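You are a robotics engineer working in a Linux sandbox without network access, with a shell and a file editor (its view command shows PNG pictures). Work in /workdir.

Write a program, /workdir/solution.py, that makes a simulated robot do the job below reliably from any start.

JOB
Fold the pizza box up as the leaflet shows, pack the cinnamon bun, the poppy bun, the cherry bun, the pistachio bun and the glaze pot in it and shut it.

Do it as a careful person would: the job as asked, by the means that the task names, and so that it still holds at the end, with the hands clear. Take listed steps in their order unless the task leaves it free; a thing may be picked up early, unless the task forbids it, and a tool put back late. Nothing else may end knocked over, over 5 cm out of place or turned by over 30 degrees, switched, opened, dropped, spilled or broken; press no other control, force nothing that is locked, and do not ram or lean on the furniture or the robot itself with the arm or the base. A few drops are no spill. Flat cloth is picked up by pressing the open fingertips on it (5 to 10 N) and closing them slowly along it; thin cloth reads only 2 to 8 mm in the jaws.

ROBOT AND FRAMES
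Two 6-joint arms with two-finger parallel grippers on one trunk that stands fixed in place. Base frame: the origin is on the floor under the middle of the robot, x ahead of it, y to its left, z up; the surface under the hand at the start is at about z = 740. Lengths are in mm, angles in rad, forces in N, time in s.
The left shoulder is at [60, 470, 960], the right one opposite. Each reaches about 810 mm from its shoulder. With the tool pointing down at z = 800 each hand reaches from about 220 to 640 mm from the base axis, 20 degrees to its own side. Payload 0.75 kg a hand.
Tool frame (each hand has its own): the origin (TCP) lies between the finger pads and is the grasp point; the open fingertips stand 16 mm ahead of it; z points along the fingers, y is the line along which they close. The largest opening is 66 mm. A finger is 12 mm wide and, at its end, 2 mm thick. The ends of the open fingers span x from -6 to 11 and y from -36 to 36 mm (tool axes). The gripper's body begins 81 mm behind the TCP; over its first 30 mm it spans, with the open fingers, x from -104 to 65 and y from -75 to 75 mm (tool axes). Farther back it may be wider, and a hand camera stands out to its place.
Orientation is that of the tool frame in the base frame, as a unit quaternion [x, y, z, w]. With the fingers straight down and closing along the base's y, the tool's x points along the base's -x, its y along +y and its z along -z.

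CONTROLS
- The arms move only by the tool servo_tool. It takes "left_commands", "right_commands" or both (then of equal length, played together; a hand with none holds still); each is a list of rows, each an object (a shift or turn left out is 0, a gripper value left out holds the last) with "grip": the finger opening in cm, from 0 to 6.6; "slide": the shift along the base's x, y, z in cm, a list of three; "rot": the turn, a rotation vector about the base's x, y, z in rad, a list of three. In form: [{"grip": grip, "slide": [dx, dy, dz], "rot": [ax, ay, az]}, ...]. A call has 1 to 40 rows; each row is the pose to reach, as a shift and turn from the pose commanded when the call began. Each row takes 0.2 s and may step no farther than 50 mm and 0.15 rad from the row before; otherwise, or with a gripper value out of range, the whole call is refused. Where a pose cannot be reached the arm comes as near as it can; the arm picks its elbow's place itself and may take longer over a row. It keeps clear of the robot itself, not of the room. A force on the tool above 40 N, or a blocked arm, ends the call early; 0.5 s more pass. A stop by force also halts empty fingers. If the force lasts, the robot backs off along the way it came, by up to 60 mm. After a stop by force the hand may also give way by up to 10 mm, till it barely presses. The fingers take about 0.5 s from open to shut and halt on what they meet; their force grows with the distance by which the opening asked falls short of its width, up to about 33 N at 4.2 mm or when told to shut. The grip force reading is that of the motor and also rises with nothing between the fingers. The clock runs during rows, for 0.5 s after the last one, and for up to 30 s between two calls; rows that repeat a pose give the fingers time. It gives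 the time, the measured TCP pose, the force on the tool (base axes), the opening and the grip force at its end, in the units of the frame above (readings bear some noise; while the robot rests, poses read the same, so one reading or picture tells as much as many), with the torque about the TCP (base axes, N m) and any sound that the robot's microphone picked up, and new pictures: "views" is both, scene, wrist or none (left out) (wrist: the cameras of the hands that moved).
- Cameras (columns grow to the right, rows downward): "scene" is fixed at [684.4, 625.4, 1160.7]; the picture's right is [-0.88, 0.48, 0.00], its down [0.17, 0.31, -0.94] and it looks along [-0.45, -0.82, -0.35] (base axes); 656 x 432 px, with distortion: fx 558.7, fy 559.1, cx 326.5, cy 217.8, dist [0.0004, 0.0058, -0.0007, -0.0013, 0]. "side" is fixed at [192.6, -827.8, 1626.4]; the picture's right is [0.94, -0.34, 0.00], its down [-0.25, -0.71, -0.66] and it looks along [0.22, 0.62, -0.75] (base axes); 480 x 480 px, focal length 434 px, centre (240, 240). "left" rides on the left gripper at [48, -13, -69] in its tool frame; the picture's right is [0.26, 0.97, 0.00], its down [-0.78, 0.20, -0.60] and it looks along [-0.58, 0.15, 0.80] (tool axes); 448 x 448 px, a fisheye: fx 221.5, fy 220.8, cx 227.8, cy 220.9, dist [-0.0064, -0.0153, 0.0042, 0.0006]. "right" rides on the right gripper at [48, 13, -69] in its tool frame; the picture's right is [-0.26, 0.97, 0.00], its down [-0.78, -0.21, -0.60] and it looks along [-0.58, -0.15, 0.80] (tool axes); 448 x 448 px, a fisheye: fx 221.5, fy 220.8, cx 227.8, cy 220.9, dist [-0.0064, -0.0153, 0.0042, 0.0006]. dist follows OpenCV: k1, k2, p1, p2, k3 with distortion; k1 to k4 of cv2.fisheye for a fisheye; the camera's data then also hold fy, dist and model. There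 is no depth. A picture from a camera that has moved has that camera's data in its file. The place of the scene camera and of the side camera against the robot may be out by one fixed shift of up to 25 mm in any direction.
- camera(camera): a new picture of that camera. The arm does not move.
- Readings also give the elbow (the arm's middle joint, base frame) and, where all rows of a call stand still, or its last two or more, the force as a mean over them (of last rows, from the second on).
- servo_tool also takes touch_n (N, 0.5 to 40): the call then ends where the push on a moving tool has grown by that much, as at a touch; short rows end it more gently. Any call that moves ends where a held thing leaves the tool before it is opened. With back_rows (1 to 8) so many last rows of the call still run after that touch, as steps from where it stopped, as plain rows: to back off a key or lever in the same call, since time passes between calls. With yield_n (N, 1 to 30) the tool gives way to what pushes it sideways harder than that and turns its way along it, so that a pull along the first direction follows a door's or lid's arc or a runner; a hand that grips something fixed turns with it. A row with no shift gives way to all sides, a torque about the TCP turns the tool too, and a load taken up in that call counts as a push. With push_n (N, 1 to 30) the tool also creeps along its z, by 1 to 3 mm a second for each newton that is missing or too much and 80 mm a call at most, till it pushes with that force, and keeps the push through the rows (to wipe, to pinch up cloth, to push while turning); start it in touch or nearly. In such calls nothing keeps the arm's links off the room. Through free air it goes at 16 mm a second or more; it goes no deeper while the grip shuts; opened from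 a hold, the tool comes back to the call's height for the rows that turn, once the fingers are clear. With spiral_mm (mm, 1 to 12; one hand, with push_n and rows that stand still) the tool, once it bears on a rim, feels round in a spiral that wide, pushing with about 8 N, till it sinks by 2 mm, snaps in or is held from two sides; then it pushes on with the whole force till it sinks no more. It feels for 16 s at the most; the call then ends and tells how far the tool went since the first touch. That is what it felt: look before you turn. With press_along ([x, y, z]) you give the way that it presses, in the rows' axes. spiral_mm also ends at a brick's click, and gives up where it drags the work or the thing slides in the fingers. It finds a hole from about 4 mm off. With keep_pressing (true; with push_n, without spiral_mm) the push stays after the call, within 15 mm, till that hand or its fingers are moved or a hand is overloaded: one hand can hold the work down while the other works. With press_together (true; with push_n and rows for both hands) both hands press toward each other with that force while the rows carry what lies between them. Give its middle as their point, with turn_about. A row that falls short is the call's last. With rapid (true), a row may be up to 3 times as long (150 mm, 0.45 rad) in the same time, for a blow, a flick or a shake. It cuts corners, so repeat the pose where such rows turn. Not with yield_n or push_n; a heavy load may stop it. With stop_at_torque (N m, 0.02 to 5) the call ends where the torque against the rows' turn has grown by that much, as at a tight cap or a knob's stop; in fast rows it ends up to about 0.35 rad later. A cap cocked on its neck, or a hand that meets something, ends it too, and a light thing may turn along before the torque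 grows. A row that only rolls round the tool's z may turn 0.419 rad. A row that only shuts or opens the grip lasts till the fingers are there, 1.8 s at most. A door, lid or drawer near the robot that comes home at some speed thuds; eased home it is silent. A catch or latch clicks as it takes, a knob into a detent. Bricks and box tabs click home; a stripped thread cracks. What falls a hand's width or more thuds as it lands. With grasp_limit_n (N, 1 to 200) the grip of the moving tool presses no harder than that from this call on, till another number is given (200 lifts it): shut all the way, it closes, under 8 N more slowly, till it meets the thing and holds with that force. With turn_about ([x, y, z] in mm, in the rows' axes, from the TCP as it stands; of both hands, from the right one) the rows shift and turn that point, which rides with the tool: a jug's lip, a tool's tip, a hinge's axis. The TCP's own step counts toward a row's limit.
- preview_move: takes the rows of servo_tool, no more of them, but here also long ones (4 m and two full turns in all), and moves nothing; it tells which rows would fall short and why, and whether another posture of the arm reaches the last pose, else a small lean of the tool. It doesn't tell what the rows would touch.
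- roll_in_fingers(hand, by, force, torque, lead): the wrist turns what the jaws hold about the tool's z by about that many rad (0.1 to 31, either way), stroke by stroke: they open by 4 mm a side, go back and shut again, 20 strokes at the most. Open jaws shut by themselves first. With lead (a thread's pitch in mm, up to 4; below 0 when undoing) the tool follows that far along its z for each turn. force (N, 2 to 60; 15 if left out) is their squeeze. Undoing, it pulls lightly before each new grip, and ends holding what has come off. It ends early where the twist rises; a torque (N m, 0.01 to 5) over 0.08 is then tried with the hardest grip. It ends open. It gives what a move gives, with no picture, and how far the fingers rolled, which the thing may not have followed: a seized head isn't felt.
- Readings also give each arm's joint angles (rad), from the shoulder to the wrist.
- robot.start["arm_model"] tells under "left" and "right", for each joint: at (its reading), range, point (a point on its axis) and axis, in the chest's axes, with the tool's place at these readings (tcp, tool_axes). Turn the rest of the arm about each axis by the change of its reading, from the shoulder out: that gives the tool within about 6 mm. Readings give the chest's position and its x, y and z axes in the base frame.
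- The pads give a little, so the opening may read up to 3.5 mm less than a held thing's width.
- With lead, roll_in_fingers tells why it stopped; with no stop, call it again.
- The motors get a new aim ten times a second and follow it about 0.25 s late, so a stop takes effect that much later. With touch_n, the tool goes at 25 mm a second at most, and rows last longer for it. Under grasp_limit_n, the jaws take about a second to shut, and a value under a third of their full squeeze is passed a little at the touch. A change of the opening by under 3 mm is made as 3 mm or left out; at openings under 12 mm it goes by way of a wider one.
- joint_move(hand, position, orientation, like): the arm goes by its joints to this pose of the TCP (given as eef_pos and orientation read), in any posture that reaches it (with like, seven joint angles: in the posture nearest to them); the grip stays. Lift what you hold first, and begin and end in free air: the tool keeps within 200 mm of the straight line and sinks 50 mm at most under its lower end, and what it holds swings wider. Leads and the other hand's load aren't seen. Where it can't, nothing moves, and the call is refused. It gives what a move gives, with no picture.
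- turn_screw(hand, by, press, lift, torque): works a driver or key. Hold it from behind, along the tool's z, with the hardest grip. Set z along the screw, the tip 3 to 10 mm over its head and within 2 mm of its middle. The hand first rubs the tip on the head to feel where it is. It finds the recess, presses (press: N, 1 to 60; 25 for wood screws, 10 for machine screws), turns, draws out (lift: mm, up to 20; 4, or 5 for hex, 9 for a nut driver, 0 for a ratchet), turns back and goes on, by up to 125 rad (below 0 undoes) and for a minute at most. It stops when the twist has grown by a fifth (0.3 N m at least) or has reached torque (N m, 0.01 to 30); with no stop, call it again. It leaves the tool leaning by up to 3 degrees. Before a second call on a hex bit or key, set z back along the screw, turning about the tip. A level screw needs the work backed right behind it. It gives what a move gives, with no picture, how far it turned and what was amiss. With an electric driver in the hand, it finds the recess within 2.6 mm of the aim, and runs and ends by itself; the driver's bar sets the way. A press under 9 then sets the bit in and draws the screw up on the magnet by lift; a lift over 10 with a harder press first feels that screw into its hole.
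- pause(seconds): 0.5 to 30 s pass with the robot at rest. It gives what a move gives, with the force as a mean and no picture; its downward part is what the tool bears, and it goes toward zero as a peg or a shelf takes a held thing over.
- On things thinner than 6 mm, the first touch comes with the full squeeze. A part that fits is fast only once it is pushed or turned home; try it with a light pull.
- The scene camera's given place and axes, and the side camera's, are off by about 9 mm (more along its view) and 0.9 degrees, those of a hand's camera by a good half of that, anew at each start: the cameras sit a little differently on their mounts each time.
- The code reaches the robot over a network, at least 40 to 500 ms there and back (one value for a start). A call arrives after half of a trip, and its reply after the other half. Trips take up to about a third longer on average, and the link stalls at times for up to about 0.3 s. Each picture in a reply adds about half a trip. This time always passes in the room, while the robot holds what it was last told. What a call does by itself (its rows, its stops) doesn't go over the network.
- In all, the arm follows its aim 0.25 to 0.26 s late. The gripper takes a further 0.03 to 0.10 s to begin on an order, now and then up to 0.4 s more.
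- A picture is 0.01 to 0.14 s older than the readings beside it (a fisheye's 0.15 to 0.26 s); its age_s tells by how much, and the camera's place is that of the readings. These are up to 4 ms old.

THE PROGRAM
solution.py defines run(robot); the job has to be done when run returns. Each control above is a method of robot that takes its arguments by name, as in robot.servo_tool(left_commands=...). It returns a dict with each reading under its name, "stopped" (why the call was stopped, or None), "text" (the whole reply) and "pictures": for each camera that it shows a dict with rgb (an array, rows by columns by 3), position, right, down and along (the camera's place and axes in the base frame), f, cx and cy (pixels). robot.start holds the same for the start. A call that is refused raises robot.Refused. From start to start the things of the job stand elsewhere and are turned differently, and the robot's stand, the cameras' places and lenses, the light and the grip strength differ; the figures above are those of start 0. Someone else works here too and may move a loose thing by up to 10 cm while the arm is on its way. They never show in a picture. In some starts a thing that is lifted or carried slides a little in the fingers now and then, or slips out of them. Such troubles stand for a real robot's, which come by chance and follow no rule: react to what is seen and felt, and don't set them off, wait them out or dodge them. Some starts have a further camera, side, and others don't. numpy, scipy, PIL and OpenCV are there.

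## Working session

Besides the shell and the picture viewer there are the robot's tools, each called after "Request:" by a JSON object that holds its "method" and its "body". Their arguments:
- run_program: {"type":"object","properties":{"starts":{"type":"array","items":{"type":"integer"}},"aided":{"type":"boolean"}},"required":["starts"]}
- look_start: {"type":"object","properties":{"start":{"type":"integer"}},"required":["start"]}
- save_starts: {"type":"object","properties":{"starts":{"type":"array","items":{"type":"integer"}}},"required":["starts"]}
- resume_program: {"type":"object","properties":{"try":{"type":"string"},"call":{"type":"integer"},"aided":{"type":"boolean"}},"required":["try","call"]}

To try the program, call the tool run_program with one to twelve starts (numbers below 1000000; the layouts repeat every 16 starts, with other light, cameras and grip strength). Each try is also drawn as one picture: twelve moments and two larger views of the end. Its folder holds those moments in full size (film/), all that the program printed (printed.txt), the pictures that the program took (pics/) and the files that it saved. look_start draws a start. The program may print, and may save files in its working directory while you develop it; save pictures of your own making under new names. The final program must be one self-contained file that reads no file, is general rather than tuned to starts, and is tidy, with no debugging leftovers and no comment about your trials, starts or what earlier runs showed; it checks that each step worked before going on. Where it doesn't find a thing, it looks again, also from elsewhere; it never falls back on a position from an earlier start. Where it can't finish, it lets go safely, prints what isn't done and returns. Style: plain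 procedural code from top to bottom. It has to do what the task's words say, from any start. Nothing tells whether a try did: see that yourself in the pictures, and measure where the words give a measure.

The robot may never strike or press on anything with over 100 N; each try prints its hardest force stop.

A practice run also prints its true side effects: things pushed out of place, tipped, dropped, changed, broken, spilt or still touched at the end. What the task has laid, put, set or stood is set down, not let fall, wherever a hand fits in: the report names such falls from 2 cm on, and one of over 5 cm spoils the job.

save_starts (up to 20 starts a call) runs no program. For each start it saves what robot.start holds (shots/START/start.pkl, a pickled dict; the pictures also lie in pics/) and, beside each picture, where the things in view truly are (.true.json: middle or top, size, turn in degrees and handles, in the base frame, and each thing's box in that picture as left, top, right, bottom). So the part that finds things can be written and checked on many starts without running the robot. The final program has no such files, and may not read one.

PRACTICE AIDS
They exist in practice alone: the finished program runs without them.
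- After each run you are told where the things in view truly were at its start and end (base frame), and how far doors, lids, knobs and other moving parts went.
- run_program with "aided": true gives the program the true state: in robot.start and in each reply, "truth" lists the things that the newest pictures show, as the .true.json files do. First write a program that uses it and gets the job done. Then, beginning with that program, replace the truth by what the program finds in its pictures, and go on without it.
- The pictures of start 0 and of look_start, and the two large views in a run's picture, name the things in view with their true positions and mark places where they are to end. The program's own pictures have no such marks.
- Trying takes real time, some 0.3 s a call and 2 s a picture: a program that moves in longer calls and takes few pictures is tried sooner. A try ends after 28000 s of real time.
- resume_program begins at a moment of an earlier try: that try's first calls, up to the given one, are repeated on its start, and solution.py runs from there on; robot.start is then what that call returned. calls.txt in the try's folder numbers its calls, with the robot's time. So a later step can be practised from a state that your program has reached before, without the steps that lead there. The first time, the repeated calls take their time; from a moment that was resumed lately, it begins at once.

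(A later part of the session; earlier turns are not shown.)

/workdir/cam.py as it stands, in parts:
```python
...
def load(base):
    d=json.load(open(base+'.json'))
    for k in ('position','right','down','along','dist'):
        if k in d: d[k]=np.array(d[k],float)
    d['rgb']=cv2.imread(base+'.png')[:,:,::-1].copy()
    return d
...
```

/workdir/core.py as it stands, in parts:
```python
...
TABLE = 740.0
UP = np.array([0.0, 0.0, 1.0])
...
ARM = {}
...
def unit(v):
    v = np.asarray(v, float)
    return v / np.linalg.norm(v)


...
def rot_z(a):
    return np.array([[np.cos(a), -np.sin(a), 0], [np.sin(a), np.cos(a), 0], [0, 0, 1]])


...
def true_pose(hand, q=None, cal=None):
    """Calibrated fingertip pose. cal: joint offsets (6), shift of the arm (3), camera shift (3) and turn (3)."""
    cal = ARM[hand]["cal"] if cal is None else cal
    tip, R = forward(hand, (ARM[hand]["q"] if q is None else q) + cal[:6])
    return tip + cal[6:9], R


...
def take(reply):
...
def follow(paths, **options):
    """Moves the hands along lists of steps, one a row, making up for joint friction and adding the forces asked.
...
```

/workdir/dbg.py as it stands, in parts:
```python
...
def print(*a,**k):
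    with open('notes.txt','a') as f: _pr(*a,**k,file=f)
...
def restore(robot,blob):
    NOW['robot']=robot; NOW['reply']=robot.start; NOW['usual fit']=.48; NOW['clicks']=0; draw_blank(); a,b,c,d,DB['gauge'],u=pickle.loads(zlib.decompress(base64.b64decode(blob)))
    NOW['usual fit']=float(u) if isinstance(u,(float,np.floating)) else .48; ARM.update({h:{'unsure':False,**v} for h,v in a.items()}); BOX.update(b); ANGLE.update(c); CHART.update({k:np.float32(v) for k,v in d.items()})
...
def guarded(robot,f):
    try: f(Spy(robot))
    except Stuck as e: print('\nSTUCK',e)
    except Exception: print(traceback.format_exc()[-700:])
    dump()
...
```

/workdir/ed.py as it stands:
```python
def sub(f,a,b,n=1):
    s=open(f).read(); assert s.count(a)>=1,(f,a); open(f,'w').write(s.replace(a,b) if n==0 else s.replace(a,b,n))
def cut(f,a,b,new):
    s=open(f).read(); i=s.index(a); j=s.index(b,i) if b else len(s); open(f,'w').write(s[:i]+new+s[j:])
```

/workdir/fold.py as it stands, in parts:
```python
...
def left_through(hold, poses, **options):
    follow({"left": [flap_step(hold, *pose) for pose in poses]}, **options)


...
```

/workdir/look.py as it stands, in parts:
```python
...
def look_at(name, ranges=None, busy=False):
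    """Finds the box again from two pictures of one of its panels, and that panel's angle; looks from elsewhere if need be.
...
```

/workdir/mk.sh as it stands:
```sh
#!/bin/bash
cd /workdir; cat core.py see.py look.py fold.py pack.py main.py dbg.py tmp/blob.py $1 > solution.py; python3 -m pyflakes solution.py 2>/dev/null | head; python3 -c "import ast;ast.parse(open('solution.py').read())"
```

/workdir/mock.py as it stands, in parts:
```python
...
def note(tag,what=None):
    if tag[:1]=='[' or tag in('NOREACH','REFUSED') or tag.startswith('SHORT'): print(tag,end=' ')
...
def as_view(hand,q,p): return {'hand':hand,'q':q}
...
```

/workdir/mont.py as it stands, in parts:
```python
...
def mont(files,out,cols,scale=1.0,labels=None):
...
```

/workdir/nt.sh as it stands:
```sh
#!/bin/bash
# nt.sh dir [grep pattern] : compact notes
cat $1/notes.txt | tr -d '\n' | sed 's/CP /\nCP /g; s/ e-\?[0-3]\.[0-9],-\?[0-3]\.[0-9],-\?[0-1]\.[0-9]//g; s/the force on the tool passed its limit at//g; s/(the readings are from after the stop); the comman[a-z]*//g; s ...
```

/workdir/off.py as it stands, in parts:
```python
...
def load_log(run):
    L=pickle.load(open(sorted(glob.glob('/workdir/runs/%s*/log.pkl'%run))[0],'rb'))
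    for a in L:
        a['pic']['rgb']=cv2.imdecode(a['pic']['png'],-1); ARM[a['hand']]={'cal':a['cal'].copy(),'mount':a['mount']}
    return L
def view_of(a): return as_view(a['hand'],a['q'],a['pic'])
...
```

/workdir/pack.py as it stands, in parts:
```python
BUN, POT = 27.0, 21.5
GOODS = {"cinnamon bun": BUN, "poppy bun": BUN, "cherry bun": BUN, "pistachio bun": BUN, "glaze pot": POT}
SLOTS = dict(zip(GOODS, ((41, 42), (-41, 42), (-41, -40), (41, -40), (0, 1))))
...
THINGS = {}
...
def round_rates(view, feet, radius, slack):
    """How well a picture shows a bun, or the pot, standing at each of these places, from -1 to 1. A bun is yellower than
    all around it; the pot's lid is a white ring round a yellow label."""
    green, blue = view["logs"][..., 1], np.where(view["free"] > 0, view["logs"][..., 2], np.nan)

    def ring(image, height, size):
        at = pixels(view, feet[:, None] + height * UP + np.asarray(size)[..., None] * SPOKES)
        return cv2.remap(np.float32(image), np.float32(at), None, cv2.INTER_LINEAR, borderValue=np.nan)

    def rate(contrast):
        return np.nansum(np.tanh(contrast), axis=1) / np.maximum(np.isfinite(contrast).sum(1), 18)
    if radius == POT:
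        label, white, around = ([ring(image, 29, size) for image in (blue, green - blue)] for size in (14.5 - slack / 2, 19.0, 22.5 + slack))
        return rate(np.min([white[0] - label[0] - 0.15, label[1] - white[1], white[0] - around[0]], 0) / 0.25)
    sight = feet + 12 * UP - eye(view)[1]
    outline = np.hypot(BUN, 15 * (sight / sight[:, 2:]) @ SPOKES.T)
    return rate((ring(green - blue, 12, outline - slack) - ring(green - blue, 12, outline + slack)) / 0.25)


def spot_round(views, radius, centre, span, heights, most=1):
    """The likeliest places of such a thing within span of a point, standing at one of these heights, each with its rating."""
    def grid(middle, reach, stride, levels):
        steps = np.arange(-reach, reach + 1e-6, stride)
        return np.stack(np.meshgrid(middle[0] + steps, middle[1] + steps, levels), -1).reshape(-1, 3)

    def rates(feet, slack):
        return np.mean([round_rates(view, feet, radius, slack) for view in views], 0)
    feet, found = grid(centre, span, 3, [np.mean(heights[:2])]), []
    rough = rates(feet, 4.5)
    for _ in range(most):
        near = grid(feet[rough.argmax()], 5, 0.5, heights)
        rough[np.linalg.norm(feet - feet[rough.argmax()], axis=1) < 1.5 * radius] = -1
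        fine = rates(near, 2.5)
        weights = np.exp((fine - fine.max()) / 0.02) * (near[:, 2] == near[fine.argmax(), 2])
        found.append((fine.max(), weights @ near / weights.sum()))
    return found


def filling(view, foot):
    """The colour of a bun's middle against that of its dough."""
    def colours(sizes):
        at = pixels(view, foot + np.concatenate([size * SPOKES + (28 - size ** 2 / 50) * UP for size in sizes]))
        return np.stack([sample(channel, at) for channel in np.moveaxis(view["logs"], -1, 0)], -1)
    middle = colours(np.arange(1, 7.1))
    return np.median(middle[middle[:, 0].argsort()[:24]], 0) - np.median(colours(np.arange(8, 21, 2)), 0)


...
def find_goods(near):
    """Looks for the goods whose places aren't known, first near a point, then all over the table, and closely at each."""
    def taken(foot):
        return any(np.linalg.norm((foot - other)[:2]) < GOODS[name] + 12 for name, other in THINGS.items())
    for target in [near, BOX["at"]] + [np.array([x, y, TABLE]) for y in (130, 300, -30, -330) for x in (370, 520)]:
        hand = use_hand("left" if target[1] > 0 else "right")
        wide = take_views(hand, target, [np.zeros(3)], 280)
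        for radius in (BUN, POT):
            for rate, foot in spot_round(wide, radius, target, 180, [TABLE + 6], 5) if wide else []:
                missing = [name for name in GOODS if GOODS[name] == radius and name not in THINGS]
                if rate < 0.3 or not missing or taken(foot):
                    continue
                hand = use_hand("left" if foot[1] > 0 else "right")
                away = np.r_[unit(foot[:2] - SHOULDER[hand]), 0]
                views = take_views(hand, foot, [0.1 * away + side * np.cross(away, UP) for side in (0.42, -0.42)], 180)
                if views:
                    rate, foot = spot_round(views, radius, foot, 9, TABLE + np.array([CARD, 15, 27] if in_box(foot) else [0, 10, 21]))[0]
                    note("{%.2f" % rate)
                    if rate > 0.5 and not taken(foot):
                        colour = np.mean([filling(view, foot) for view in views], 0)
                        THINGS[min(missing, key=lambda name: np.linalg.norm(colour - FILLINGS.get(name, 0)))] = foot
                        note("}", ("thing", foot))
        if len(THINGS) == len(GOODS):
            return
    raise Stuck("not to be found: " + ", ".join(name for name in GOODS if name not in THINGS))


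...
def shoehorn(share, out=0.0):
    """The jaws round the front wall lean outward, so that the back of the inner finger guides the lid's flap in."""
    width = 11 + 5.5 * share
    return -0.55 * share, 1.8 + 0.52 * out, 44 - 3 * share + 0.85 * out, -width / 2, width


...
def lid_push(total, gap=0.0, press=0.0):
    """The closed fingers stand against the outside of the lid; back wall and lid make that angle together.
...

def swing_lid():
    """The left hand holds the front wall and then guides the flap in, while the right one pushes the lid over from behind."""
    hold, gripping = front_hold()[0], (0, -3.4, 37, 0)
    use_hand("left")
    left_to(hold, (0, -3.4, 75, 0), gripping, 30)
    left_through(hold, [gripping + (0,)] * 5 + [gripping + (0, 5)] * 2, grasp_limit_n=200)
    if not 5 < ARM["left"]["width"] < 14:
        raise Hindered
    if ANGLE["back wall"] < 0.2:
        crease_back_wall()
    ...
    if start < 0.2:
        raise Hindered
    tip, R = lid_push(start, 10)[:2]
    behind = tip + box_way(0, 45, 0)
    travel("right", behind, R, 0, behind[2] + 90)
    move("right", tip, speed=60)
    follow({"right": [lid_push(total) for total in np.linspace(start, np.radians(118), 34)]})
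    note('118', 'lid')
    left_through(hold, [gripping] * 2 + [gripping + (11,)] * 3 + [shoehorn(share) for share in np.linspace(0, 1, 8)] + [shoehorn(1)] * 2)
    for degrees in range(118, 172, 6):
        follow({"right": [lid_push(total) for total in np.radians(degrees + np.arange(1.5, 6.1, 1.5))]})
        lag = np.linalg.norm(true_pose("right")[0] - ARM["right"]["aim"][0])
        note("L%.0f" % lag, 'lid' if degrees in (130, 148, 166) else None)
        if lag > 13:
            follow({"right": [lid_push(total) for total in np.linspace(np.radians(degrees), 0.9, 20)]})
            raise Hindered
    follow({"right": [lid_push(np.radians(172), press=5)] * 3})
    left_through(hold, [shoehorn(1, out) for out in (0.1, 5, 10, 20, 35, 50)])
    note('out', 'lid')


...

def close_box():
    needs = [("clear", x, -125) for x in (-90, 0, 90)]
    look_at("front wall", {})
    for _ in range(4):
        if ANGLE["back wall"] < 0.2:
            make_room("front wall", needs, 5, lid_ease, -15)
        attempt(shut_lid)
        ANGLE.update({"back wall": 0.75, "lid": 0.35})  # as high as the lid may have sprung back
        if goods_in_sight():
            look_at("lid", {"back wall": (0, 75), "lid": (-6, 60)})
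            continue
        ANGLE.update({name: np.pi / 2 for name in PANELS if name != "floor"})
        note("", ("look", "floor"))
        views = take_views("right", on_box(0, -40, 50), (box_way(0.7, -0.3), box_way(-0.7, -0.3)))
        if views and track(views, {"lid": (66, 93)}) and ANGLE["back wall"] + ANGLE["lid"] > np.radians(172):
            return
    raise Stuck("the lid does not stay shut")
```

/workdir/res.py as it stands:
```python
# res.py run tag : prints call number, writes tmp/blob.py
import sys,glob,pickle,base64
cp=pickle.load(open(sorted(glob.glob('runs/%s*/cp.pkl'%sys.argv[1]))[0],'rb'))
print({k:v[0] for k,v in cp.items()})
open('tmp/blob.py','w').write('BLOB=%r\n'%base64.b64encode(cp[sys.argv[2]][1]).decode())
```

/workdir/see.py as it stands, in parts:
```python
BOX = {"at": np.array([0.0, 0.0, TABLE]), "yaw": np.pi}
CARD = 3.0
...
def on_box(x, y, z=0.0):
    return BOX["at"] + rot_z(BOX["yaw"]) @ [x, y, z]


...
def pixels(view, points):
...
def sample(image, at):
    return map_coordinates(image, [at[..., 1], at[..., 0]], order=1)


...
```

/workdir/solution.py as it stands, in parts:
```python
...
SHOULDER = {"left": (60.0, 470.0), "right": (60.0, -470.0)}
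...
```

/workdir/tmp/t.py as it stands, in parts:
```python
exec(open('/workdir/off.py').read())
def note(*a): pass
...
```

```bash
cd /workdir && mkdir -p keep/100 && cp core.py see.py look.py fold.py pack.py main.py solution.py keep/100/ && ls runs/100_start1010; ls runs/100_start1010/pics | grep png | tail -42 | tr '\n' ' '; echo; tail -5 runs/100_start1010/calls.txt | cut -c1-200; cat runs/100_start1010/pics/$(ls runs/100_start1010/pics | grep json | tail -1); cat off.py; cat mont.py
```

```text
calls.txt
film
film.png
pics
printed.txt
solution.py
782_right.png 800_right.png 803_right.png 815_right.png 818_right.png 830_right.png 833_right.png 836_right.png 839_right.png 855_right.png 858_right.png 873_right.png 876_right.png 890_right.png 893_right.png 908_right.png 911_right.png 914_right.png 917_right.png 927_right.png 930_right.png 934_left.png 937_left.png 940_left.png 943_left.png 946_left.png 949_left.png 952_left.png 955_left.png 958_left.png 963_right.png 967_left.png 970_left.png 973_left.png 976_left.png 979_left.png 982_left.png 985_left.png 988_left.png 992_right.png 995_right.png 998_right.png 
935 2465.6 s pause
936 2466.0 s camera
937 2469.2 s servo_tool
938 2470.7 s servo_tool
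939 2474.8 s servo_tool
{"position": [385.8, -322.4, 1022.0], "right": [0.9766, 0.215, -0.0101], "down": [0.1909, -0.8433, 0.5025], "along": [0.0995, -0.4926, -0.8646], "f": 221.5, "cx": 227.8, "cy": 220.9, "fy": 220.8, "dist": [-0.0064, -0.0153, 0.0042, 0.0006], "model": "fisheye", "age_s": 0.25}# offline helpers
import sys,pickle,time,glob,json; sys.path.insert(0,"/workdir")
exec(open('/workdir/core.py').read()); exec(open('/workdir/see.py').read()); exec(open('/workdir/look.py').read())
from mont import mont
np.set_printoptions(precision=1,suppress=True,linewidth=200)
def debug(*a,**k): print(*a,**k)
draw_blank()
def mount_of(h,pos,quat,pic):
    R=Rotation.from_quat(quat).as_matrix(); u,s,v=np.linalg.svd(np.column_stack([pic['right'],pic['down'],pic['along']]))
    return R.T@u@v, R.T@(np.array(pic['position'])-pos)-TIP*UP
def overlay(view,scale=2,names=None):
    im=cv2.resize(view['lens']['rgb'][:,:,::-1],None,fx=scale,fy=scale,interpolation=cv2.INTER_CUBIC).copy()
    fr=cv2.resize(view['free'],None,fx=scale,fy=scale); im[fr<.5]=im[fr<.5]//2+np.array([60,0,0],np.uint8)
    idx,face,at,n,bare=visible_marks(view); r=agreement([view])
    for a,b,k in zip(at,bare,r):
        cv2.circle(im,tuple(np.round(((a+.5)*scale-.5)*8).astype(int)),10,((0,255,0) if b else (255,255,0)) if k>.4 else ((0,0,255) if b else (255,0,255)),-1,cv2.LINE_AA,3)
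    return im
def load_log(run):
    L=pickle.load(open(sorted(glob.glob('/workdir/runs/%s*/log.pkl'%run))[0],'rb'))
    for a in L:
        a['pic']['rgb']=cv2.imdecode(a['pic']['png'],-1); ARM[a['hand']]={'cal':a['cal'].copy(),'mount':a['mount']}
    return L
def view_of(a): return as_view(a['hand'],a['q'],a['pic'])
def alias(n):
    n=n[10:]
    return 'flap' if 'flap' in n else n.replace('lid wing','wing')
def true_box(T,fresh=None):
    b=T['pizza box']; c=complex(*b['centre'][:2]); r=np.exp(1j*np.radians(b['yaw']))*9000
    for k,v in {'right side':91.5,'left side':-91.5,'front wall':-96.5j,'back wall':96.5j}.items():
        if 'pizza box '+k in T and (fresh is None or 'pizza box '+k in fresh): r+=(complex(*T['pizza box '+k]['pivot'][:2])-c)*np.conj(v)
    return np.array([c.real,c.imag,TABLE]),np.angle(r)%(2*np.pi)
def chart_im():
    im=np.dstack([np.clip(CHART['inside']*2+60*(CHART['inside']>0),0,255),np.clip(CHART['clear']*2,0,255)*(CHART['inside']>0),255*(CHART['clear']<0)]).astype(np.uint8).copy()
    for p in mark_points(np.arange(len(BLANK['panel'])),np.zeros(len(BLANK['panel']))): cv2.circle(im,tuple(((p-GROUND[0,0])[:2]/4).astype(int)),0,(0,0,0))
    return im
import sys,cv2,numpy as np
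def mont(files,out,cols,scale=1.0,labels=None):
    ims=[cv2.imread(f) if isinstance(f,str) else f for f in files]
    h=max(i.shape[0] for i in ims); w=max(i.shape[1] for i in ims)
    rows=(len(ims)+cols-1)//cols
    M=np.zeros((rows*h,cols*w,3),np.uint8)
    for k,i in enumerate(ims):
        M[k//cols*h:k//cols*h+i.shape[0],k%cols*w:k%cols*w+i.shape[1]]=i
        if labels: cv2.putText(M,str(labels[k]),(k%cols*w+4,k//cols*h+18),0,0.6,(0,255,255),2)
    if scale!=1: M=cv2.resize(M,None,fx=scale,fy=scale,interpolation=cv2.INTER_AREA if scale<1 else cv2.INTER_CUBIC)
    cv2.imwrite(out,M)
```

```bash
cd /workdir && python3 - <<'E'
from mont import mont
import glob
f=sorted(glob.glob('runs/100_start1010/pics/9[3-9]*.png'))
mont(f[1:],'tmp/a.png',6,0.5,[x.split('/')[-1][:5] for x in f[1:]])
E
```

```text
(no output)
```

View /workdir/tmp/a.png

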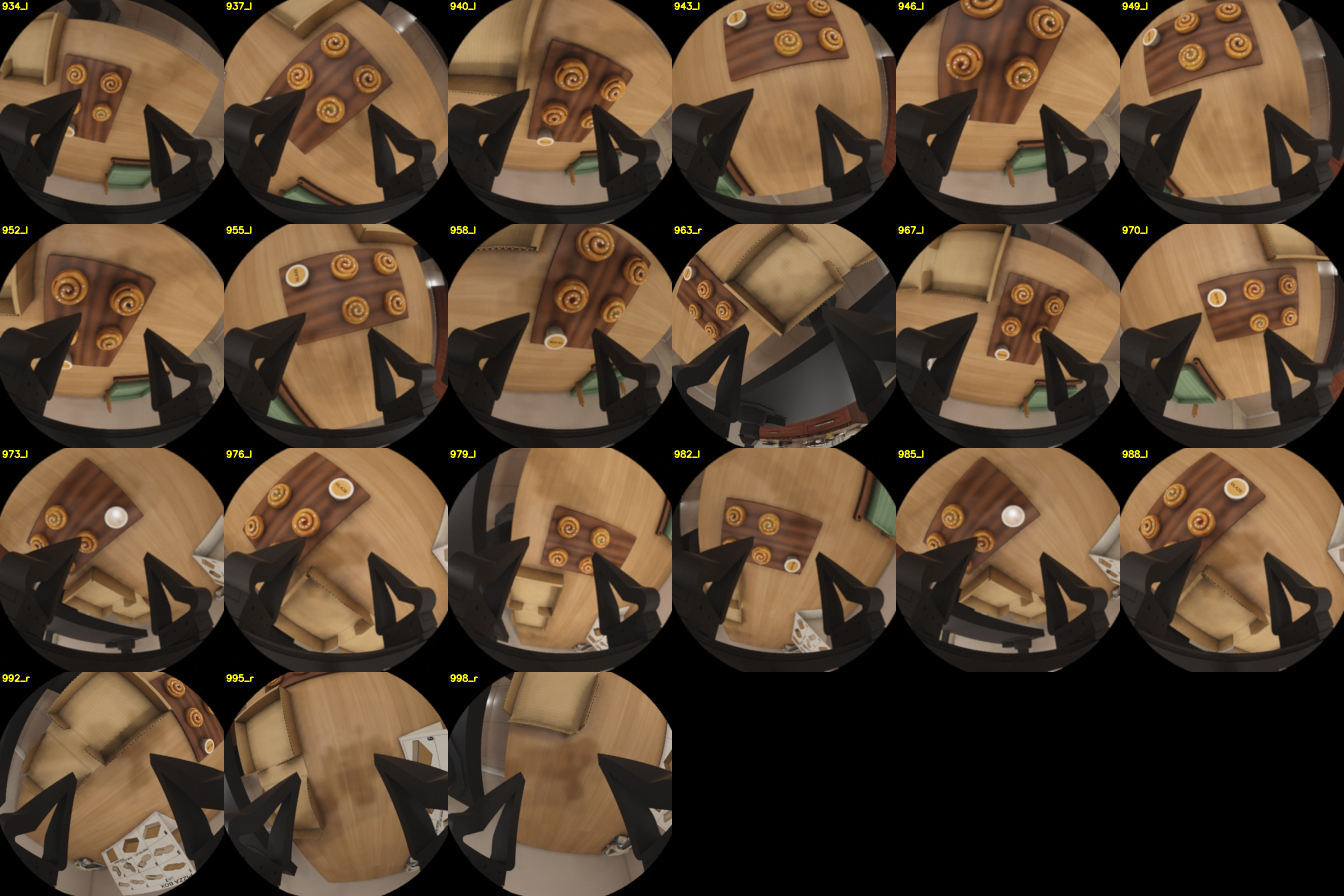

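```bash
cd /workdir && python3 - <<'E'
import cv2,numpy as np
from mont import mont
a=cv2.imread('runs/100_start1010/pics/973_left.png'); b=cv2.imread('runs/100_start1010/pics/976_left.png')
mont([a[100:180,192:272],b[42:122,194:274]],'tmp/a.png',2,4)
print(a[139,204:262:2,::-1].T); print(b[82,204:262:2,::-1].T)
E
```

```text
[[ 91  86 114 189 211 208 205 208 207 211 213 213 213 214 214 214 216 212
  214 211 206 203 203 205 209 194 133 112 116]
 [ 61  60  94 178 201 192 182 185 186 193 197 201 204 206 208 206 206 200
  199 193 187 181 180 187 198 182 108  79  80]
 [ 48  45  81 167 190 177 161 164 167 176 185 192 198 203 206 204 201 192
  187 179 170 162 160 171 187 170  93  60  62]]
[[102  96 109 191 227 226 210 209 212 211 210 209 211 208 207 173 178 192
  164 177 207 212 213 214 213 222 229 202 111]
 [ 64  61  83 176 217 209 173 162 163 163 162 161 162 161 160 128 133 148
  121 133 162 166 168 168 173 199 217 188  89]
 [ 46  43  67 162 202 183 120  88  86  86  85  84  87  87  90  68  76  87
   64  73  94  96  96  99 117 169 201 176  75]]
```

View /workdir/tmp/a.png

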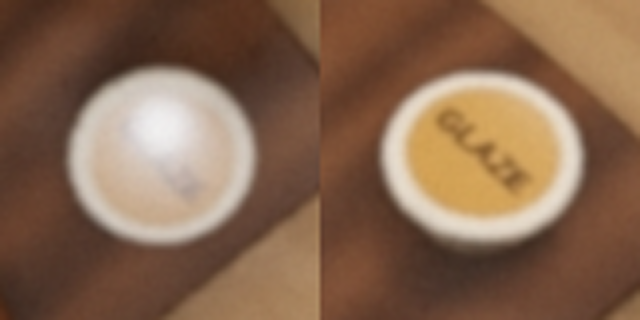

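```bash
cd /workdir && cp pack.py tmp/pack_old.py && python3 - <<'E'
from ed import *
sub('pack.py','''    all around it; the pot's lid is a white ring round a yellow label."""''','''    all around it; the pot's lid is a white ring round a label that is yellow, or white where it glares."""''')
sub('pack.py','''        return rate(np.min([white[0] - label[0] - 0.15, label[1] - white[1], white[0] - around[0]], 0) / 0.25)
''','''        yellow = np.minimum(white[0] - label[0] - 0.15, label[1] - white[1])
        glaring = np.minimum(label[0], white[0]) - around[0] - 0.25
        return rate(np.minimum(np.maximum(yellow, glaring), white[0] - around[0]) / 0.25)
''')
E
cat > tmp/pot.py <<'E'
exec(open('/workdir/off.py').read())
import re
def fn(f):
    g=dict(globals()); s=open(f).read(); exec(s[:s.index('def filling')],g); return g['spot_round']
F=[fn('tmp/pack_old.py'),fn('pack.py')]; POT=21.5
rows=[]
for run in sys.argv[1:]:
    L=load_log(run); cp=pickle.load(open(glob.glob('runs/%s*/cp.pkl'%run)[0],'rb'))
    for a in L:
        if not cp['pack'][0]<a['call']<cp['close_box'][0] or 'glaze pot' not in a['fresh']: continue
        ARM[a['hand']]['cal']=a['cal']; v=view_of(a); c=a['truth']['glaze pot']['centre']; z=a['gauge'][0]+a['gauge'][1]*complex(*c[:2]); foot=np.array([z.real,z.imag,c[2]-14])
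        px=pixels(v,foot+29*UP+21*np.array([[1,0,0],[-1,0,0],[0,1,0],[0,-1,0]])); vis=(sample(v['free'],px)>.9).all() and np.linalg.norm(eye(v)[1]-foot)<330
        r=[]
        for f in F:
            rate,p=f([v],POT,foot,6,[foot[2]])[0]
            fp=max([q for q,pp in f([v],POT,np.r_[eye(v)[1][:2],TABLE],180,[TABLE+6],3) if np.linalg.norm((pp-foot)[:2])>30])
            r+=[rate if vis else np.nan,np.linalg.norm((p-foot)[:2]) if vis else np.nan,fp]
        rows.append(r)
R=np.array(rows); np.set_printoptions(precision=2)
print(len(R),np.isfinite(R[:,0]).sum())
for k,n in enumerate(['old rate','old err','old fp','new rate','new err','new fp']): print(n,np.nanpercentile(R[:,k],[0,3,10,50,90,97,100]))
E
python3 tmp/pot.py 099_start198 099_start199 099_start200 099_start202 099_start204 099_start205 097_start177 097_start178
cat > tmp/pot2.py <<'E'
exec(open('/workdir/off.py').read())
def eye(v): return np.column_stack([v['lens'][k] for k in('right','down','along')]),np.array(v['lens']['position'])
def fn(f):
    g=globals(); s=open(f).read(); exec(s[:s.index('def filling')],g); return g['spot_round']
for f in ('tmp/pack_old.py','pack.py'):
    F=fn(f)
    for n in ('973','976','985','970'):
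        p=json.load(open('runs/100_start1010/pics/%s_left.json'%n)); p['rgb']=cv2.imread('runs/100_start1010/pics/%s_left.png'%n)[:,:,::-1]
        print(n,[(round(r,2),q[:2]) for r,q in F([as_view('left',0,p)],21.5,np.array([574,156,750.]),120,[750],2)],end=' ')
    print()
E
python3 tmp/pot2.py
```

```text
265 124
old rate [0.07 0.36 0.74 0.96 0.98 0.98 0.98]
old err [0.29 0.41 0.79 2.16 4.87 7.23 9.97]
old fp [0.   0.   0.   0.14 0.36 0.47 0.61]
new rate [0.39 0.6  0.81 0.96 0.98 0.98 1.  ]
new err [ 0.22  0.41  0.73  2.31  5.74  8.81 11.51]
new fp [0.   0.07 0.14 0.38 0.55 0.62 0.72]
973 [(np.float64(0.12), array([465.4, 148.6])), (np.float64(0.0), array([692. , 230.3]))] 976 [(np.float64(0.61), array([556.5, 135.2])), (np.float64(0.16), array([478. , 134.1]))] 985 [(np.float64(0.0), array([452.7, 155.1])), (np.float64(0.0), array([692.1, 227.4]))] 970 [(np.float64(0.95), array([579.6, 150. ])), (np.float64(0.0), array([652.2, 188.6]))] 
973 [(np.float64(1.0), array([571.1, 135.6])), (np.float64(0.5), array([491.1, 218.4]))] 976 [(np.float64(0.97), array([556.5, 135.1])), (np.float64(0.36), array([477.8, 133.8]))] 985 [(np.float64(1.0), array([570.7, 135.7])), (np.float64(0.44), array([490.4, 218.4]))] 970 [(np.float64(0.96), array([579.6, 150.4])), (np.float64(0.53), array([493.6, 228.1]))] 
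```

```bash
cd /workdir && python3 - <<'E'
from ed import *
sub('pack.py','glaring = np.minimum(label[0], white[0]) - around[0] - 0.25','glaring = np.minimum(label[0] - around[0] - 0.2, 0.4 - np.maximum(label[1], white[1]))')
E
python3 tmp/pot.py 099_start198 099_start199 099_start200 099_start202 099_start204 099_start205 097_start177 097_start178 097_start179 097_start180 097_start181 097_start190; python3 tmp/pot2.py | tail -1 | sed 's/np.float64//g; s/array//g'
```

```text
370 180
old rate [0.07 0.41 0.7  0.95 0.98 0.98 0.99]
old err [0.24 0.38 0.72 2.06 5.16 7.05 9.97]
old fp [0.   0.   0.   0.14 0.35 0.45 0.61]
new rate [0.44 0.55 0.75 0.95 0.98 0.98 0.99]
new err [ 0.24  0.37  0.7   2.07  5.5   7.71 10.89]
new fp [-0.03  0.01  0.03  0.2   0.4   0.49  0.67]
973 [((0.82), ([570.9, 135.7])), ((0.12), ([465.4, 148.6]))] 976 [((0.71), ([555.6, 134.1])), ((0.0), ([521.9,  93.8]))] 985 [((0.82), ([570.5, 135.8])), ((0.0), ([452.7, 155.1]))] 970 [((0.95), ([579.6, 150. ])), ((0.0), ([465.3, 269.4]))] 
```

```bash
cd /workdir && python3 - <<'E'
from ed import *
sub('pack.py','''    for target in [near, BOX["at"]] + [np.array([x, y, TABLE]) for y in (130, 300, -30, -330) for x in (370, 520)]:
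''','''    for spin, target in enumerate([near, BOX["at"]] + [np.array([x, y, TABLE]) for y in (130, 300, -30, -330) for x in (370, 520)]):
''')
sub('pack.py','''away = np.r_[unit(foot[:2] - SHOULDER[hand]), 0]''','''away = rot_z(spin) @ np.r_[unit(foot[:2] - SHOULDER[hand]), 0]''')
sub('pack.py','''first near a point, then all over the table, and closely at each."""''','''first near a point, then all over the table, and closely at each,
    from other sides every time."""''')
from mont import mont
import glob
f=sorted(glob.glob('runs/100_start1008/pics/*.png'),key=lambda s:int(s.split('/')[-1].split('_')[0]))
f=[x for x in f if 'right' in x][-12:]
mont(f,'tmp/a.png',6,0.5,[x.split('/')[-1][:6] for x in f])
E
tail -75 runs/100_start1008/calls.txt | awk '{printf "%s:%s:%s ", $1,$2,substr($4,1,1)}'; grep -H -o 'CP close_box.*\|CP end.*' runs/0[789]*/notes.txt | grep -o 'start[0-9]*\|close_box\|end\|box [0-9]*,-\?[0-9]*' | tr '\n' ' ' | sed 's/close_box//g; s/box//g; s/start[0-9]* end//g' | cut -c1-1200
```

```text
1079:2403.7:s 1080:2405.1:s 1081:2411.0:s 1082:2412.3:p 1083:2412.5:c 1084:2415.5:s 1085:2416.8:p 1086:2416.9:c 1087:2421.3:s 1088:2422.8:s 1089:2430.3:s 1090:2434.0:s 1091:2435.5:s 1092:2437.0:s 1093:2438.5:s 1094:2439.9:s 1095:2441.4:s 1096:2442.9:s 1097:2444.4:s 1098:2449.1:s 1099:2452.1:s 1100:2454.8:s 1101:2459.1:s 1102:2462.4:s 1103:2463.7:p 1104:2463.9:c 1105:2466.1:s 1106:2467.3:p 1107:2467.5:c 1108:2470.1:s 1109:2471.4:p 1110:2471.6:c 1111:2479.8:s 1112:2481.1:p 1113:2481.3:c 1114:2488.1:s 1115:2489.3:p 1116:2489.5:c 1117:2497.7:s 1118:2501.2:s 1119:2502.3:s 1120:2503.3:s 1121:2504.4:s 1122:2505.9:s 1123:2508.2:s 1124:2512.7:s 1125:2514.2:s 1126:2521.7:s 1127:2525.4:s 1128:2526.8:s 1129:2528.3:s 1130:2530.3:s 1131:2531.8:s 1132:2533.4:s 1133:2534.9:s 1134:2536.4:s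 1135:2537.9:s 1136:2539.3:s 1137:2540.6:s 1138:2543.0:s 1139:2545.5:s 1140:2552.2:p 1141:2553.9:s 1142:2555.9:s 1143:2560.2:s 1144:2562.3:s 1145:2563.6:p 1146:2563.8:c 1147:2566.0:s 1148:2567.3:p 1149:2567.5:c 1150:2570.1:s 1151:2571.3:p 1152:2571.5:c 1153:2576.2:s start101   380,25 start97   298,-53   304,-51 start102   384,-120   388,-116 start104   299,-68   304,-68 start106   324,-121   325,-124 start110   318,-147   315,-147 start103   330,-77   332,-69 start112   303,-88   313,-68 start117   382,24   384,24 start99   300,-52   302,-52 start105   383,-47   386,-45 start108   390,-39   391,-35 start109   299,24   301,23 start111   337,-64   339,-50 start112   303,-87   308,-86 start114   330,-1   331,-2 start130   329,-1   329,-4 start132   331,-3   334,0 start139   301,-43   303,-41 start116   318,0   326,14 start123   305,-43   304,-23 start128   301,-84   303,-85 start129   300,-57   304,-56 start155   312,-42   314,-40 start160   301,-85   302,-87 start169   381,-46   383,-45 start171   299,-39   300,-39 start177   300,-52   302,-43 start178   331,-3   332,-5 start179   299,-55   301,-54 start180   327,-3   331,10 start181   379,25   382,26 start190   300,-170   305,-164 start198   388,-119   390,-124 start199   327,-74   331,-71 start200   302,-65   307,-61 start202   325,-121   327,-118 start204   384,-38   386,-34 start205   298,27   299,23 
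```

View /workdir/tmp/a.png

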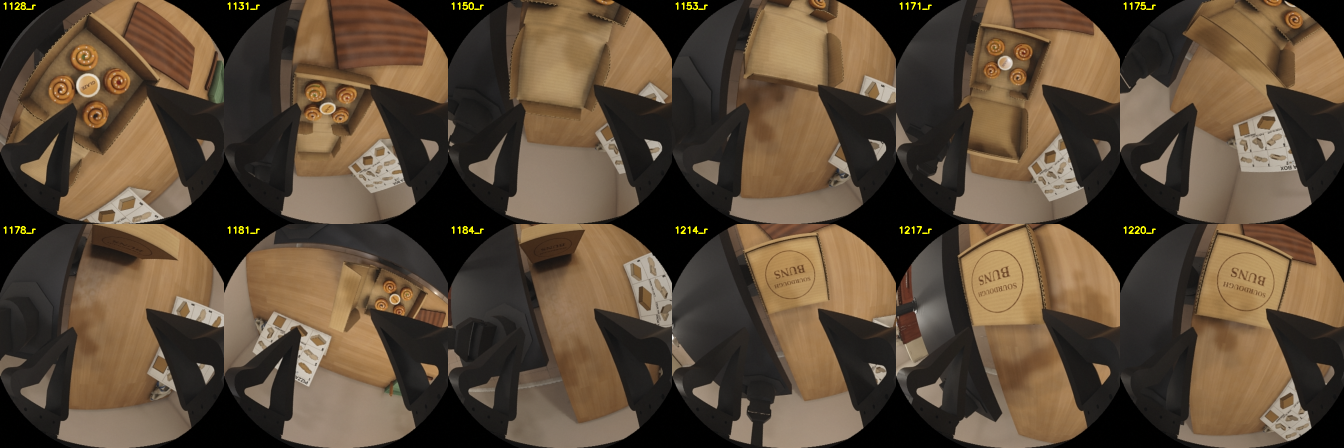

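```bash
cd /workdir && for r in runs/07[7-9]_* runs/08*_* runs/09*_*; do l=$(./nt.sh $r "CP close_box" 2>/dev/null| grep -o '118:.*' | sed 's/sight[^|]*//g; s/press:[^ ]* //g; s/118:[^ ]* L. L. L.:[^ ]* L. L. //; s/out:[^ ]* //; s/L//g' | cut -c1-150); [ -n "$l" ] && echo "${r#runs/} $l" | sed 's/_start/_/'; done | cut -c1-130
```

```text
077_102 4:0/61/84/87/87 7 4 4:0/79/104/88/88 off:0/91/89/88/88 |l 85(91) e0.3,-4.0,-0.1 
077_104 3:0/62/86/87/87 2 10 2:0/80/104/88/88 off:0/92/89/88/88 |l 86(92) 
077_106 3:0/64/89/87/87 2 1 3:0/82/104/88/88 off:0/92/89/88/88 |l 86(92) 
077_110 4:0/63/88/87/87 3 2 1:0/82/104/88/88 off:0/92/89/88/88 |l 86(92) 
078_103 2:0/63/89/87/87 2 2 3:0/80/107/88/88 off:0/92/89/88/88 |l 90(92) 
078_112 118:0/29/68/85/86 3 4 4:0/44/68/85/85 10 18 |l 91(20) f103/2 e-0.5,4.2,-0.2 
078_117 4:0/60/84/87/87 3 2 3:0/79/104/88/88 off:0/92/89/88/88 |l 87(92) 
078_99 2:0/62/87/87/87 2 2 3:0/80/104/88/88 off:0/92/89/88/88 |l 85(92) 
079_105 2:0/63/88/87/87 2 3 3:0/80/104/88/88 off:0/92/89/88/88 |l 86(92) 
079_108 4:0/62/85/87/87 3 3 3:0/80/104/88/88 off:0/92/89/88/88 |l 83(92) e0.1,-4.5,0.2 
079_109 3:-0/62/86/87/87 3 3 3:-0/80/103/88/88 off:-0/92/88/88/88 |l 85(92) 
079_111 3:0/62/87/87/87 3 4 3:0/81/105/88/88 off:0/92/89/88/88 |l 93(92) e0.7,4.8,0.2 
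079_112 3:0/62/85/87/87 2 2 3:0/80/104/88/88 off:0/92/89/88/88 |l 86(92) 
080_114 2:0/62/88/87/87 3 3 2:0/80/102/88/88 off:0/92/89/88/88 |l 85(92) 
080_130 2:0/62/85/87/87 3 3 3:0/80/104/88/88 off:0/92/89/88/88 |l 85(92) 
080_132 4:0/63/89/87/87 3 3 3:0/82/104/88/88 off:0/92/89/88/88 |l 85(92) 
080_139 2:0/63/87/87/87 2 3 3:0/80/106/88/88 off:0/92/89/88/88 |l 86(92) 
085_116 5:0/60/84/87/87 14 |bw 43(45) l 20(30) f61/7 e-6.9,-4.0,-1.0 |bw 43(45) l 20(30) f67/7 e-6.4,-3.8,-0.9 |bw 57(45) l 12(30)
085_123 2:0/61/84/87/87 2 2 2:0/81/103/88/88 off:0/92/89/88/88 |l 83(92) e0.3,-6.2,-0.0 
085_128 3:0/61/84/87/87 3 3 3:0/79/104/88/88 off:0/91/89/88/88 |l 86(91) 
085_129 3:0/62/85/87/87 3 3 3:0/81/103/88/88 off:0/92/89/88/88 |l 85(92) 
085_155 3:0/62/85/87/87 3 2 3:0/80/107/88/88 off:0/92/89/88/88 |l 86(92) 
088_160 4:0/61/84/87/87 3 3 3:0/80/104/88/88 off:0/92/89/88/88 |l 86(92) 
088_169 2:0/62/86/87/87 2 3 1:0/81/105/88/88 off:0/92/89/88/88 |l 86(92) 
088_171 3:0/61/84/87/87 2 3 2:0/80/105/88/88 off:0/92/89/88/88 |l 86(92) 
097_177 3:0/61/87/87/87 2 1 3:0/80/104/88/88 off:0/92/89/88/88 |l 86(92) 
097_178 3:0/62/89/87/87 2 2 3:0/80/102/88/88 off:0/92/89/88/88 |l 85(92) 
097_179 2:0/62/85/87/87 1 3 2:0/80/105/88/88 off:0/92/89/88/88 |l 86(92) 
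097_180 2:0/63/87/87/87 3 4 4:0/80/106/88/88 off:0/92/89/88/88 |l 93(92) e1.2,6.5,0.1 
097_181 5:0/60/84/87/87 3 3 3:0/80/104/88/88 off:0/92/89/88/88 |l 87(92) 
097_190 6:0/62/88/87/87 3 4 4:0/81/105/88/88 off:0/92/89/88/88 |l 86(92) 
099_198 4:0/61/84/87/87 2 9 22:0/70/101/87/87 |bw 72(47) l 16(37) f86/7 e1.7,-26.2,0.1 |bw 64(47) l 19(37) e-1.2,-6.4,-1.0 118:47/
099_199 3:0/61/88/87/87 2 2 2:0/81/105/88/88 off:0/92/89/88/88 |l 86(92) 
099_200 3:0/62/86/87/87 3 9 2:0/80/105/88/88 off:0/92/89/88/88 |l 86(92) 
099_202 3:0/63/88/87/87 3 11 2:0/81/104/88/88 off:0/92/89/88/88 |l 86(92) 
099_204 3:0/61/84/87/87 5 3 3:0/80/104/88/88 off:0/92/89/88/88 |l 86(92) 
099_205 2:0/63/88/87/87 1 3 2:0/80/103/88/88 off:0/92/89/88/88 |l 86(92) 
```

```bash
cd /workdir && python3 - <<'E'
from ed import *
sub('pack.py','''def swing_lid():
''','''def ease_lid_down():
    """Pushes the lid on till it is nearly shut and tells whether it went; where the hand is held up, it lets the lid come back."""
    for degrees in range(118, 172, 6):
        follow({"right": [lid_push(total) for total in np.radians(degrees + np.arange(1.5, 6.1, 1.5))]})
        lag = np.linalg.norm(true_pose("right")[0] - ARM["right"]["aim"][0])
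        note("L%.0f" % lag, 'lid' if degrees in (130, 148, 166) or lag > 13 else None)
        if lag > 13:
            follow({"right": [lid_push(total) for total in np.radians(np.linspace(degrees, 118, 12))]})
            note("back", 'lid')
            return False
    return True


def swing_lid():
''')
s=open('pack.py').read()
a=s.index('    left_through(hold, [gripping] * 2 + [gripping + (11,)] * 3'); b=s.index('    follow({"right": [lid_push(np.radians(172), press=5)] * 3})')
s=s[:a]+'''    left_through(hold, [gripping] * 2 + [gripping + (11,)] * 3 + [shoehorn(share) for share in np.linspace(0, 1, 8)])
    for share, out in ((1, 0), (1.15, 3), (0.95, -3)):
        left_through(hold, [shoehorn(share, out)] * 2)
        if ease_lid_down():
            break
    else:
        follow({"right": [lid_push(total) for total in np.linspace(np.radians(118), 0.9, 14)]})
        raise Hindered
'''+s[b:]
open('pack.py','w').write(s)
sub('pack.py','look_at("lid", {"back wall": (0, 75), "lid": (-6, 60)})','look_at("floor", {"back wall": (0, 75), "lid": (-6, 60)})')
E
python3 mock.py 078_start103 | tail -1; python3 res.py 099_start198 close_box && cat > tmp/e.py <<'E'
DB['fix']=False
def go(robot):
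    restore(robot,BLOB); take(robot.start)
    for n in GOODS: THINGS[n]=on_box(*SLOTS[n],CARD)
    close_box()
def run(robot): guarded(robot,go)
E
./mk.sh tmp/e.py; : > tmp/blob.py
```

```text
END layout 7 calls 710 t 1350 cpu 26 box [330. -78. 740.] 180
{'raise_sides': 56, 'turn_ears_in': 270, 'roll_front': 375, 'roll': 487, 'raise_lid_flaps': 627, 'pack': 892, 'close_box': 1180, 'end': 1285}
```

Request:
{"method": "resume_program", "body": {"try": "099_start198", "call": 1180, "aided": true}}

```text
start 198: the program ran to its end; ended at 2643 s after 54 calls; force stops 0; side effects: none; picture: runs/101_start198/film.png
truly, at the start (base frame, mm): pizza box middle [490.0, -259.0, 741.0], turned 156.0 degrees; cinnamon bun middle [427.0, 35.0, 762.0]; pizza box inside top [489.0, -261.0, 743.0], turned 156.0 degrees; poppy bun middle [398.0, 120.0, 762.0]; cherry bun middle [512.0, 63.0, 762.0]; pistachio bun middle [483.0, 148.0, 762.0]; glaze pot middle [597.0, 92.0, 764.0], turned -71.0 degrees; pizza box right side middle [383.0, -210.0, 741.0], turned to 0.0 degrees (shut 90.0, open 0.0); pizza box right back ear middle [332.0, -322.0, 741.0], turned to 0.0 degrees (shut 90.0, open 0.0); pizza box right front ear middle [433.0, -99.0, 741.0], turned to -0.0 degrees (shut 90.0, open 0.0); pizza box back wall middle [439.0, -371.0, 741.0], turned to -0.0 degrees (shut 90.0, open 0.0); pizza box front wall middle [541.0, -147.0, 741.0], turned to -0.0 degrees (shut 90.0, open 0.0); pizza box right lid wing middle [291.0, -437.0, 741.0], turned to 0.0 degrees (shut 90.0, open 0.0); pizza box wall top middle [554.0, -120.0, 741.0], turned to -0.0 degrees (shut 90.0, open 0.0); pizza box inner wall middle [566.0, -93.0, 741.0], turned to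 0.0 degrees (shut 90.0, open 0.0); pizza box lid middle [390.0, -479.0, 741.0], turned to -0.0 degrees (shut 90.0, open 0.0)
truly, at the end (base frame, mm): pizza box middle [385.0, -116.0, 741.0], turned -179.0 degrees; cinnamon bun middle [343.0, -157.0, 755.0]; pizza box inside top [385.0, -117.0, 743.0], turned -179.0 degrees; poppy bun middle [431.0, -155.0, 755.0]; cherry bun middle [426.0, -75.0, 755.0]; pistachio bun middle [344.0, -75.0, 755.0]; glaze pot middle [386.0, -107.0, 757.0], turned -58.0 degrees; pizza box right lid wing middle [297.0, -120.0, 770.0], turned to 88.0 degrees (shut 90.0, open 0.0); pizza box right side middle [293.0, -118.0, 768.0], turned to 89.4 degrees (shut 90.0, open 0.0); pizza box lid middle [385.0, -120.0, 791.0], turned to 91.5 degrees (shut 90.0, open 0.0); pizza box right back ear middle [325.0, -210.0, 768.0], turned to 90.0 degrees (shut 90.0, open 0.0); pizza box back wall middle [387.0, -212.0, 768.0], turned to 90.4 degrees (shut 90.0, open 0.0); pizza box wall top middle [382.0, -22.0, 795.0], turned to 81.5 degrees (shut 90.0, open 0.0); pizza box right front ear middle [320.0, -24.0, 768.0], turned to 89.6 degrees (shut 90.0, open 0.0); pizza box left back ear middle [450.0, -207.0, 768.0], turned to 90.0 degrees (shut 90.0, open 0.0); pizza box inner wall middle [382.0, -26.0, 769.0], turned to 97.6 degrees (shut 90.0, open 0.0)
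truly, parts that move: pizza box right side turns from 90 (shut) to 0 (open) degrees: 0 at the start, 0 to 140.1 on the way, 89.4 at the end; pizza box right back ear turns from 90 (shut) to 0 (open) degrees: 0 at the start, -8.4 to 148 on the way, 90 at the end; pizza box right front ear turns from 90 (shut) to 0 (open) degrees: -0 at the start, -8.2 to 146.5 on the way, 89.6 at the end; pizza box back wall turns from 90 (shut) to 0 (open) degrees: -0 at the start, -0.4 to 90.4 on the way, 90.4 at the end; pizza box front wall turns from 90 (shut) to 0 (open) degrees: -0 at the start, -0.2 to 91.5 on the way, 89.5 at the end; pizza box right lid wing turns from 90 (shut) to 0 (open) degrees: 0 at the start, 0 to 144.5 on the way, 88 at the end; pizza box wall top turns from 90 (shut) to 0 (open) degrees: -0 at the start, -0 to 96.7 on the way, 81.5 at the end; pizza box inner wall turns from 90 (shut) to 0 (open) degrees: 0 at the start, -3 to 109.3 on the way, 97.6 at the end
```

```bash
cd /workdir && ./nt.sh runs/101_start198
```

```text
| lift:0/10/84/85/84 |bw 20(0) l 0(-2) 118:0/27/84/85/84 L2 L3 L2:0/44/84/85/85 L2 L2 L4:0/61/84/87/87 L4 L4 L2:0/80/104/88/88 out:0/81/96/88/88 press:0/91/89/88/88 off:0/92/89/88/88 sight [  4.   4.   3.   6. -12.] |l 86(92) 
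```

```bash
cd /workdir && python3 res.py 099_start198 close_box >/dev/null && cat > tmp/e.py <<'E'
DB['fix']=False; DB['n']=0
def ease_lid_down():
    DB['n']+=1
    for degrees in range(118, 172, 6):
        follow({"right": [lid_push(total) for total in np.radians(degrees + np.arange(1.5, 6.1, 1.5))]})
        lag = np.linalg.norm(true_pose("right")[0] - ARM["right"]["aim"][0])
        note("L%.0f" % lag, 'lid' if degrees in (148, 160) or lag > 13 else None)
        if lag > 13 or (degrees==160 and DB['n']<=4):
            follow({"right": [lid_push(total) for total in np.radians(np.linspace(degrees, 118, 12))]})
            note("back", 'lid')
            return False
    return True
def go(robot):
    restore(robot,BLOB); take(robot.start)
    for n in GOODS: THINGS[n]=on_box(*SLOTS[n],CARD)
    close_box()
def run(robot): guarded(robot,go)
E
./mk.sh tmp/e.py; : > tmp/blob.py
```

```text
(no output)
```

Request:
{"method": "resume_program", "body": {"try": "099_start198", "call": 1180, "aided": true}}

```text
start 198: the program ran to its end; ended at 2789 s after 128 calls; force stops 0; side effects: none; picture: runs/102_start198/film.png
truly, at the start (base frame, mm): pizza box middle [490.0, -259.0, 741.0], turned 156.0 degrees; cinnamon bun middle [427.0, 35.0, 762.0]; pizza box inside top [489.0, -261.0, 743.0], turned 156.0 degrees; poppy bun middle [398.0, 120.0, 762.0]; cherry bun middle [512.0, 63.0, 762.0]; pistachio bun middle [483.0, 148.0, 762.0]; glaze pot middle [597.0, 92.0, 764.0], turned -71.0 degrees; pizza box right side middle [383.0, -210.0, 741.0], turned to 0.0 degrees (shut 90.0, open 0.0); pizza box right back ear middle [332.0, -322.0, 741.0], turned to 0.0 degrees (shut 90.0, open 0.0); pizza box right front ear middle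 [433.0, -99.0, 741.0], turned to -0.0 degrees (shut 90.0, open 0.0); pizza box back wall middle [439.0, -371.0, 741.0], turned to -0.0 degrees (shut 90.0, open 0.0); pizza box front wall middle [541.0, -147.0, 741.0], turned to -0.0 degrees (shut 90.0, open 0.0); pizza box right lid wing middle [291.0, -437.0, 741.0], turned to 0.0 degrees (shut 90.0, open 0.0); pizza box wall top middle [554.0, -120.0, 741.0], turned to -0.0 degrees (shut 90.0, open 0.0); pizza box inner wall middle [566.0, -93.0, 741.0], turned to 0.0 degrees (shut 90.0, open 0.0); pizza box lid middle [390.0, -479.0, 741.0], turned to -0.0 degrees (shut 90.0, open 0.0)
truly, at the end (base frame, mm): pizza box middle [388.0, -117.0, 741.0], turned -175.0 degrees; cinnamon bun middle [347.0, -163.0, 755.0]; pizza box inside top [388.0, -118.0, 743.0], turned -175.0 degrees; poppy bun middle [441.0, -156.0, 755.0]; cherry bun middle [430.0, -70.0, 755.0]; pistachio bun middle [344.0, -75.0, 755.0]; glaze pot middle [390.0, -107.0, 757.0], turned -55.0 degrees; pizza box right lid wing middle [301.0, -127.0, 774.0], turned to 88.3 degrees (shut 90.0, open 0.0); pizza box right side middle [298.0, -125.0, 768.0], turned to 90.9 degrees (shut 90.0, open 0.0); pizza box lid middle [389.0, -123.0, 795.0], turned to 91.4 degrees (shut 90.0, open 0.0); pizza box right back ear middle [335.0, -215.0, 768.0], turned to 89.5 degrees (shut 90.0, open 0.0); pizza box back wall middle [397.0, -214.0, 768.0], turned to 88.1 degrees (shut 90.0, open 0.0); pizza box wall top middle [380.0, -24.0, 795.0], turned to 82.9 degrees (shut 90.0, open 0.0); pizza box lid flap middle [381.0, -32.0, 774.0], turned to 88.4 degrees (shut 90.0, open 0.0); pizza box inner wall middle [380.0, -27.0, 769.0], turned to 96.2 degrees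 (shut 90.0, open 0.0); pizza box front wall middle [380.0, -20.0, 768.0], turned to 89.5 degrees (shut 90.0, open 0.0)
truly, parts that move: pizza box right side turns from 90 (shut) to 0 (open) degrees: 0 at the start, 0 to 91 on the way, 90.9 at the end; pizza box right back ear turns from 90 (shut) to 0 (open) degrees: 0 at the start, 0 to 89.6 on the way, 89.5 at the end; pizza box right front ear turns from 90 (shut) to 0 (open) degrees: -0 at the start, -0 to 90.7 on the way, 89.6 at the end; pizza box back wall turns from 90 (shut) to 0 (open) degrees: -0 at the start, -0 to 90.5 on the way, 88.1 at the end; pizza box front wall turns from 90 (shut) to 0 (open) degrees: -0 at the start, -0 to 90.5 on the way, 89.5 at the end; pizza box right lid wing turns from 90 (shut) to 0 (open) degrees: 0 at the start, 0 to 89.2 on the way, 88.3 at the end; pizza box wall top turns from 90 (shut) to 0 (open) degrees: -0 at the start, -0 to 82.9 on the way, 82.9 at the end; pizza box inner wall turns from 90 (shut) to 0 (open) degrees: 0 at the start, 0 to 99.2 on the way, 96.2 at the end
```

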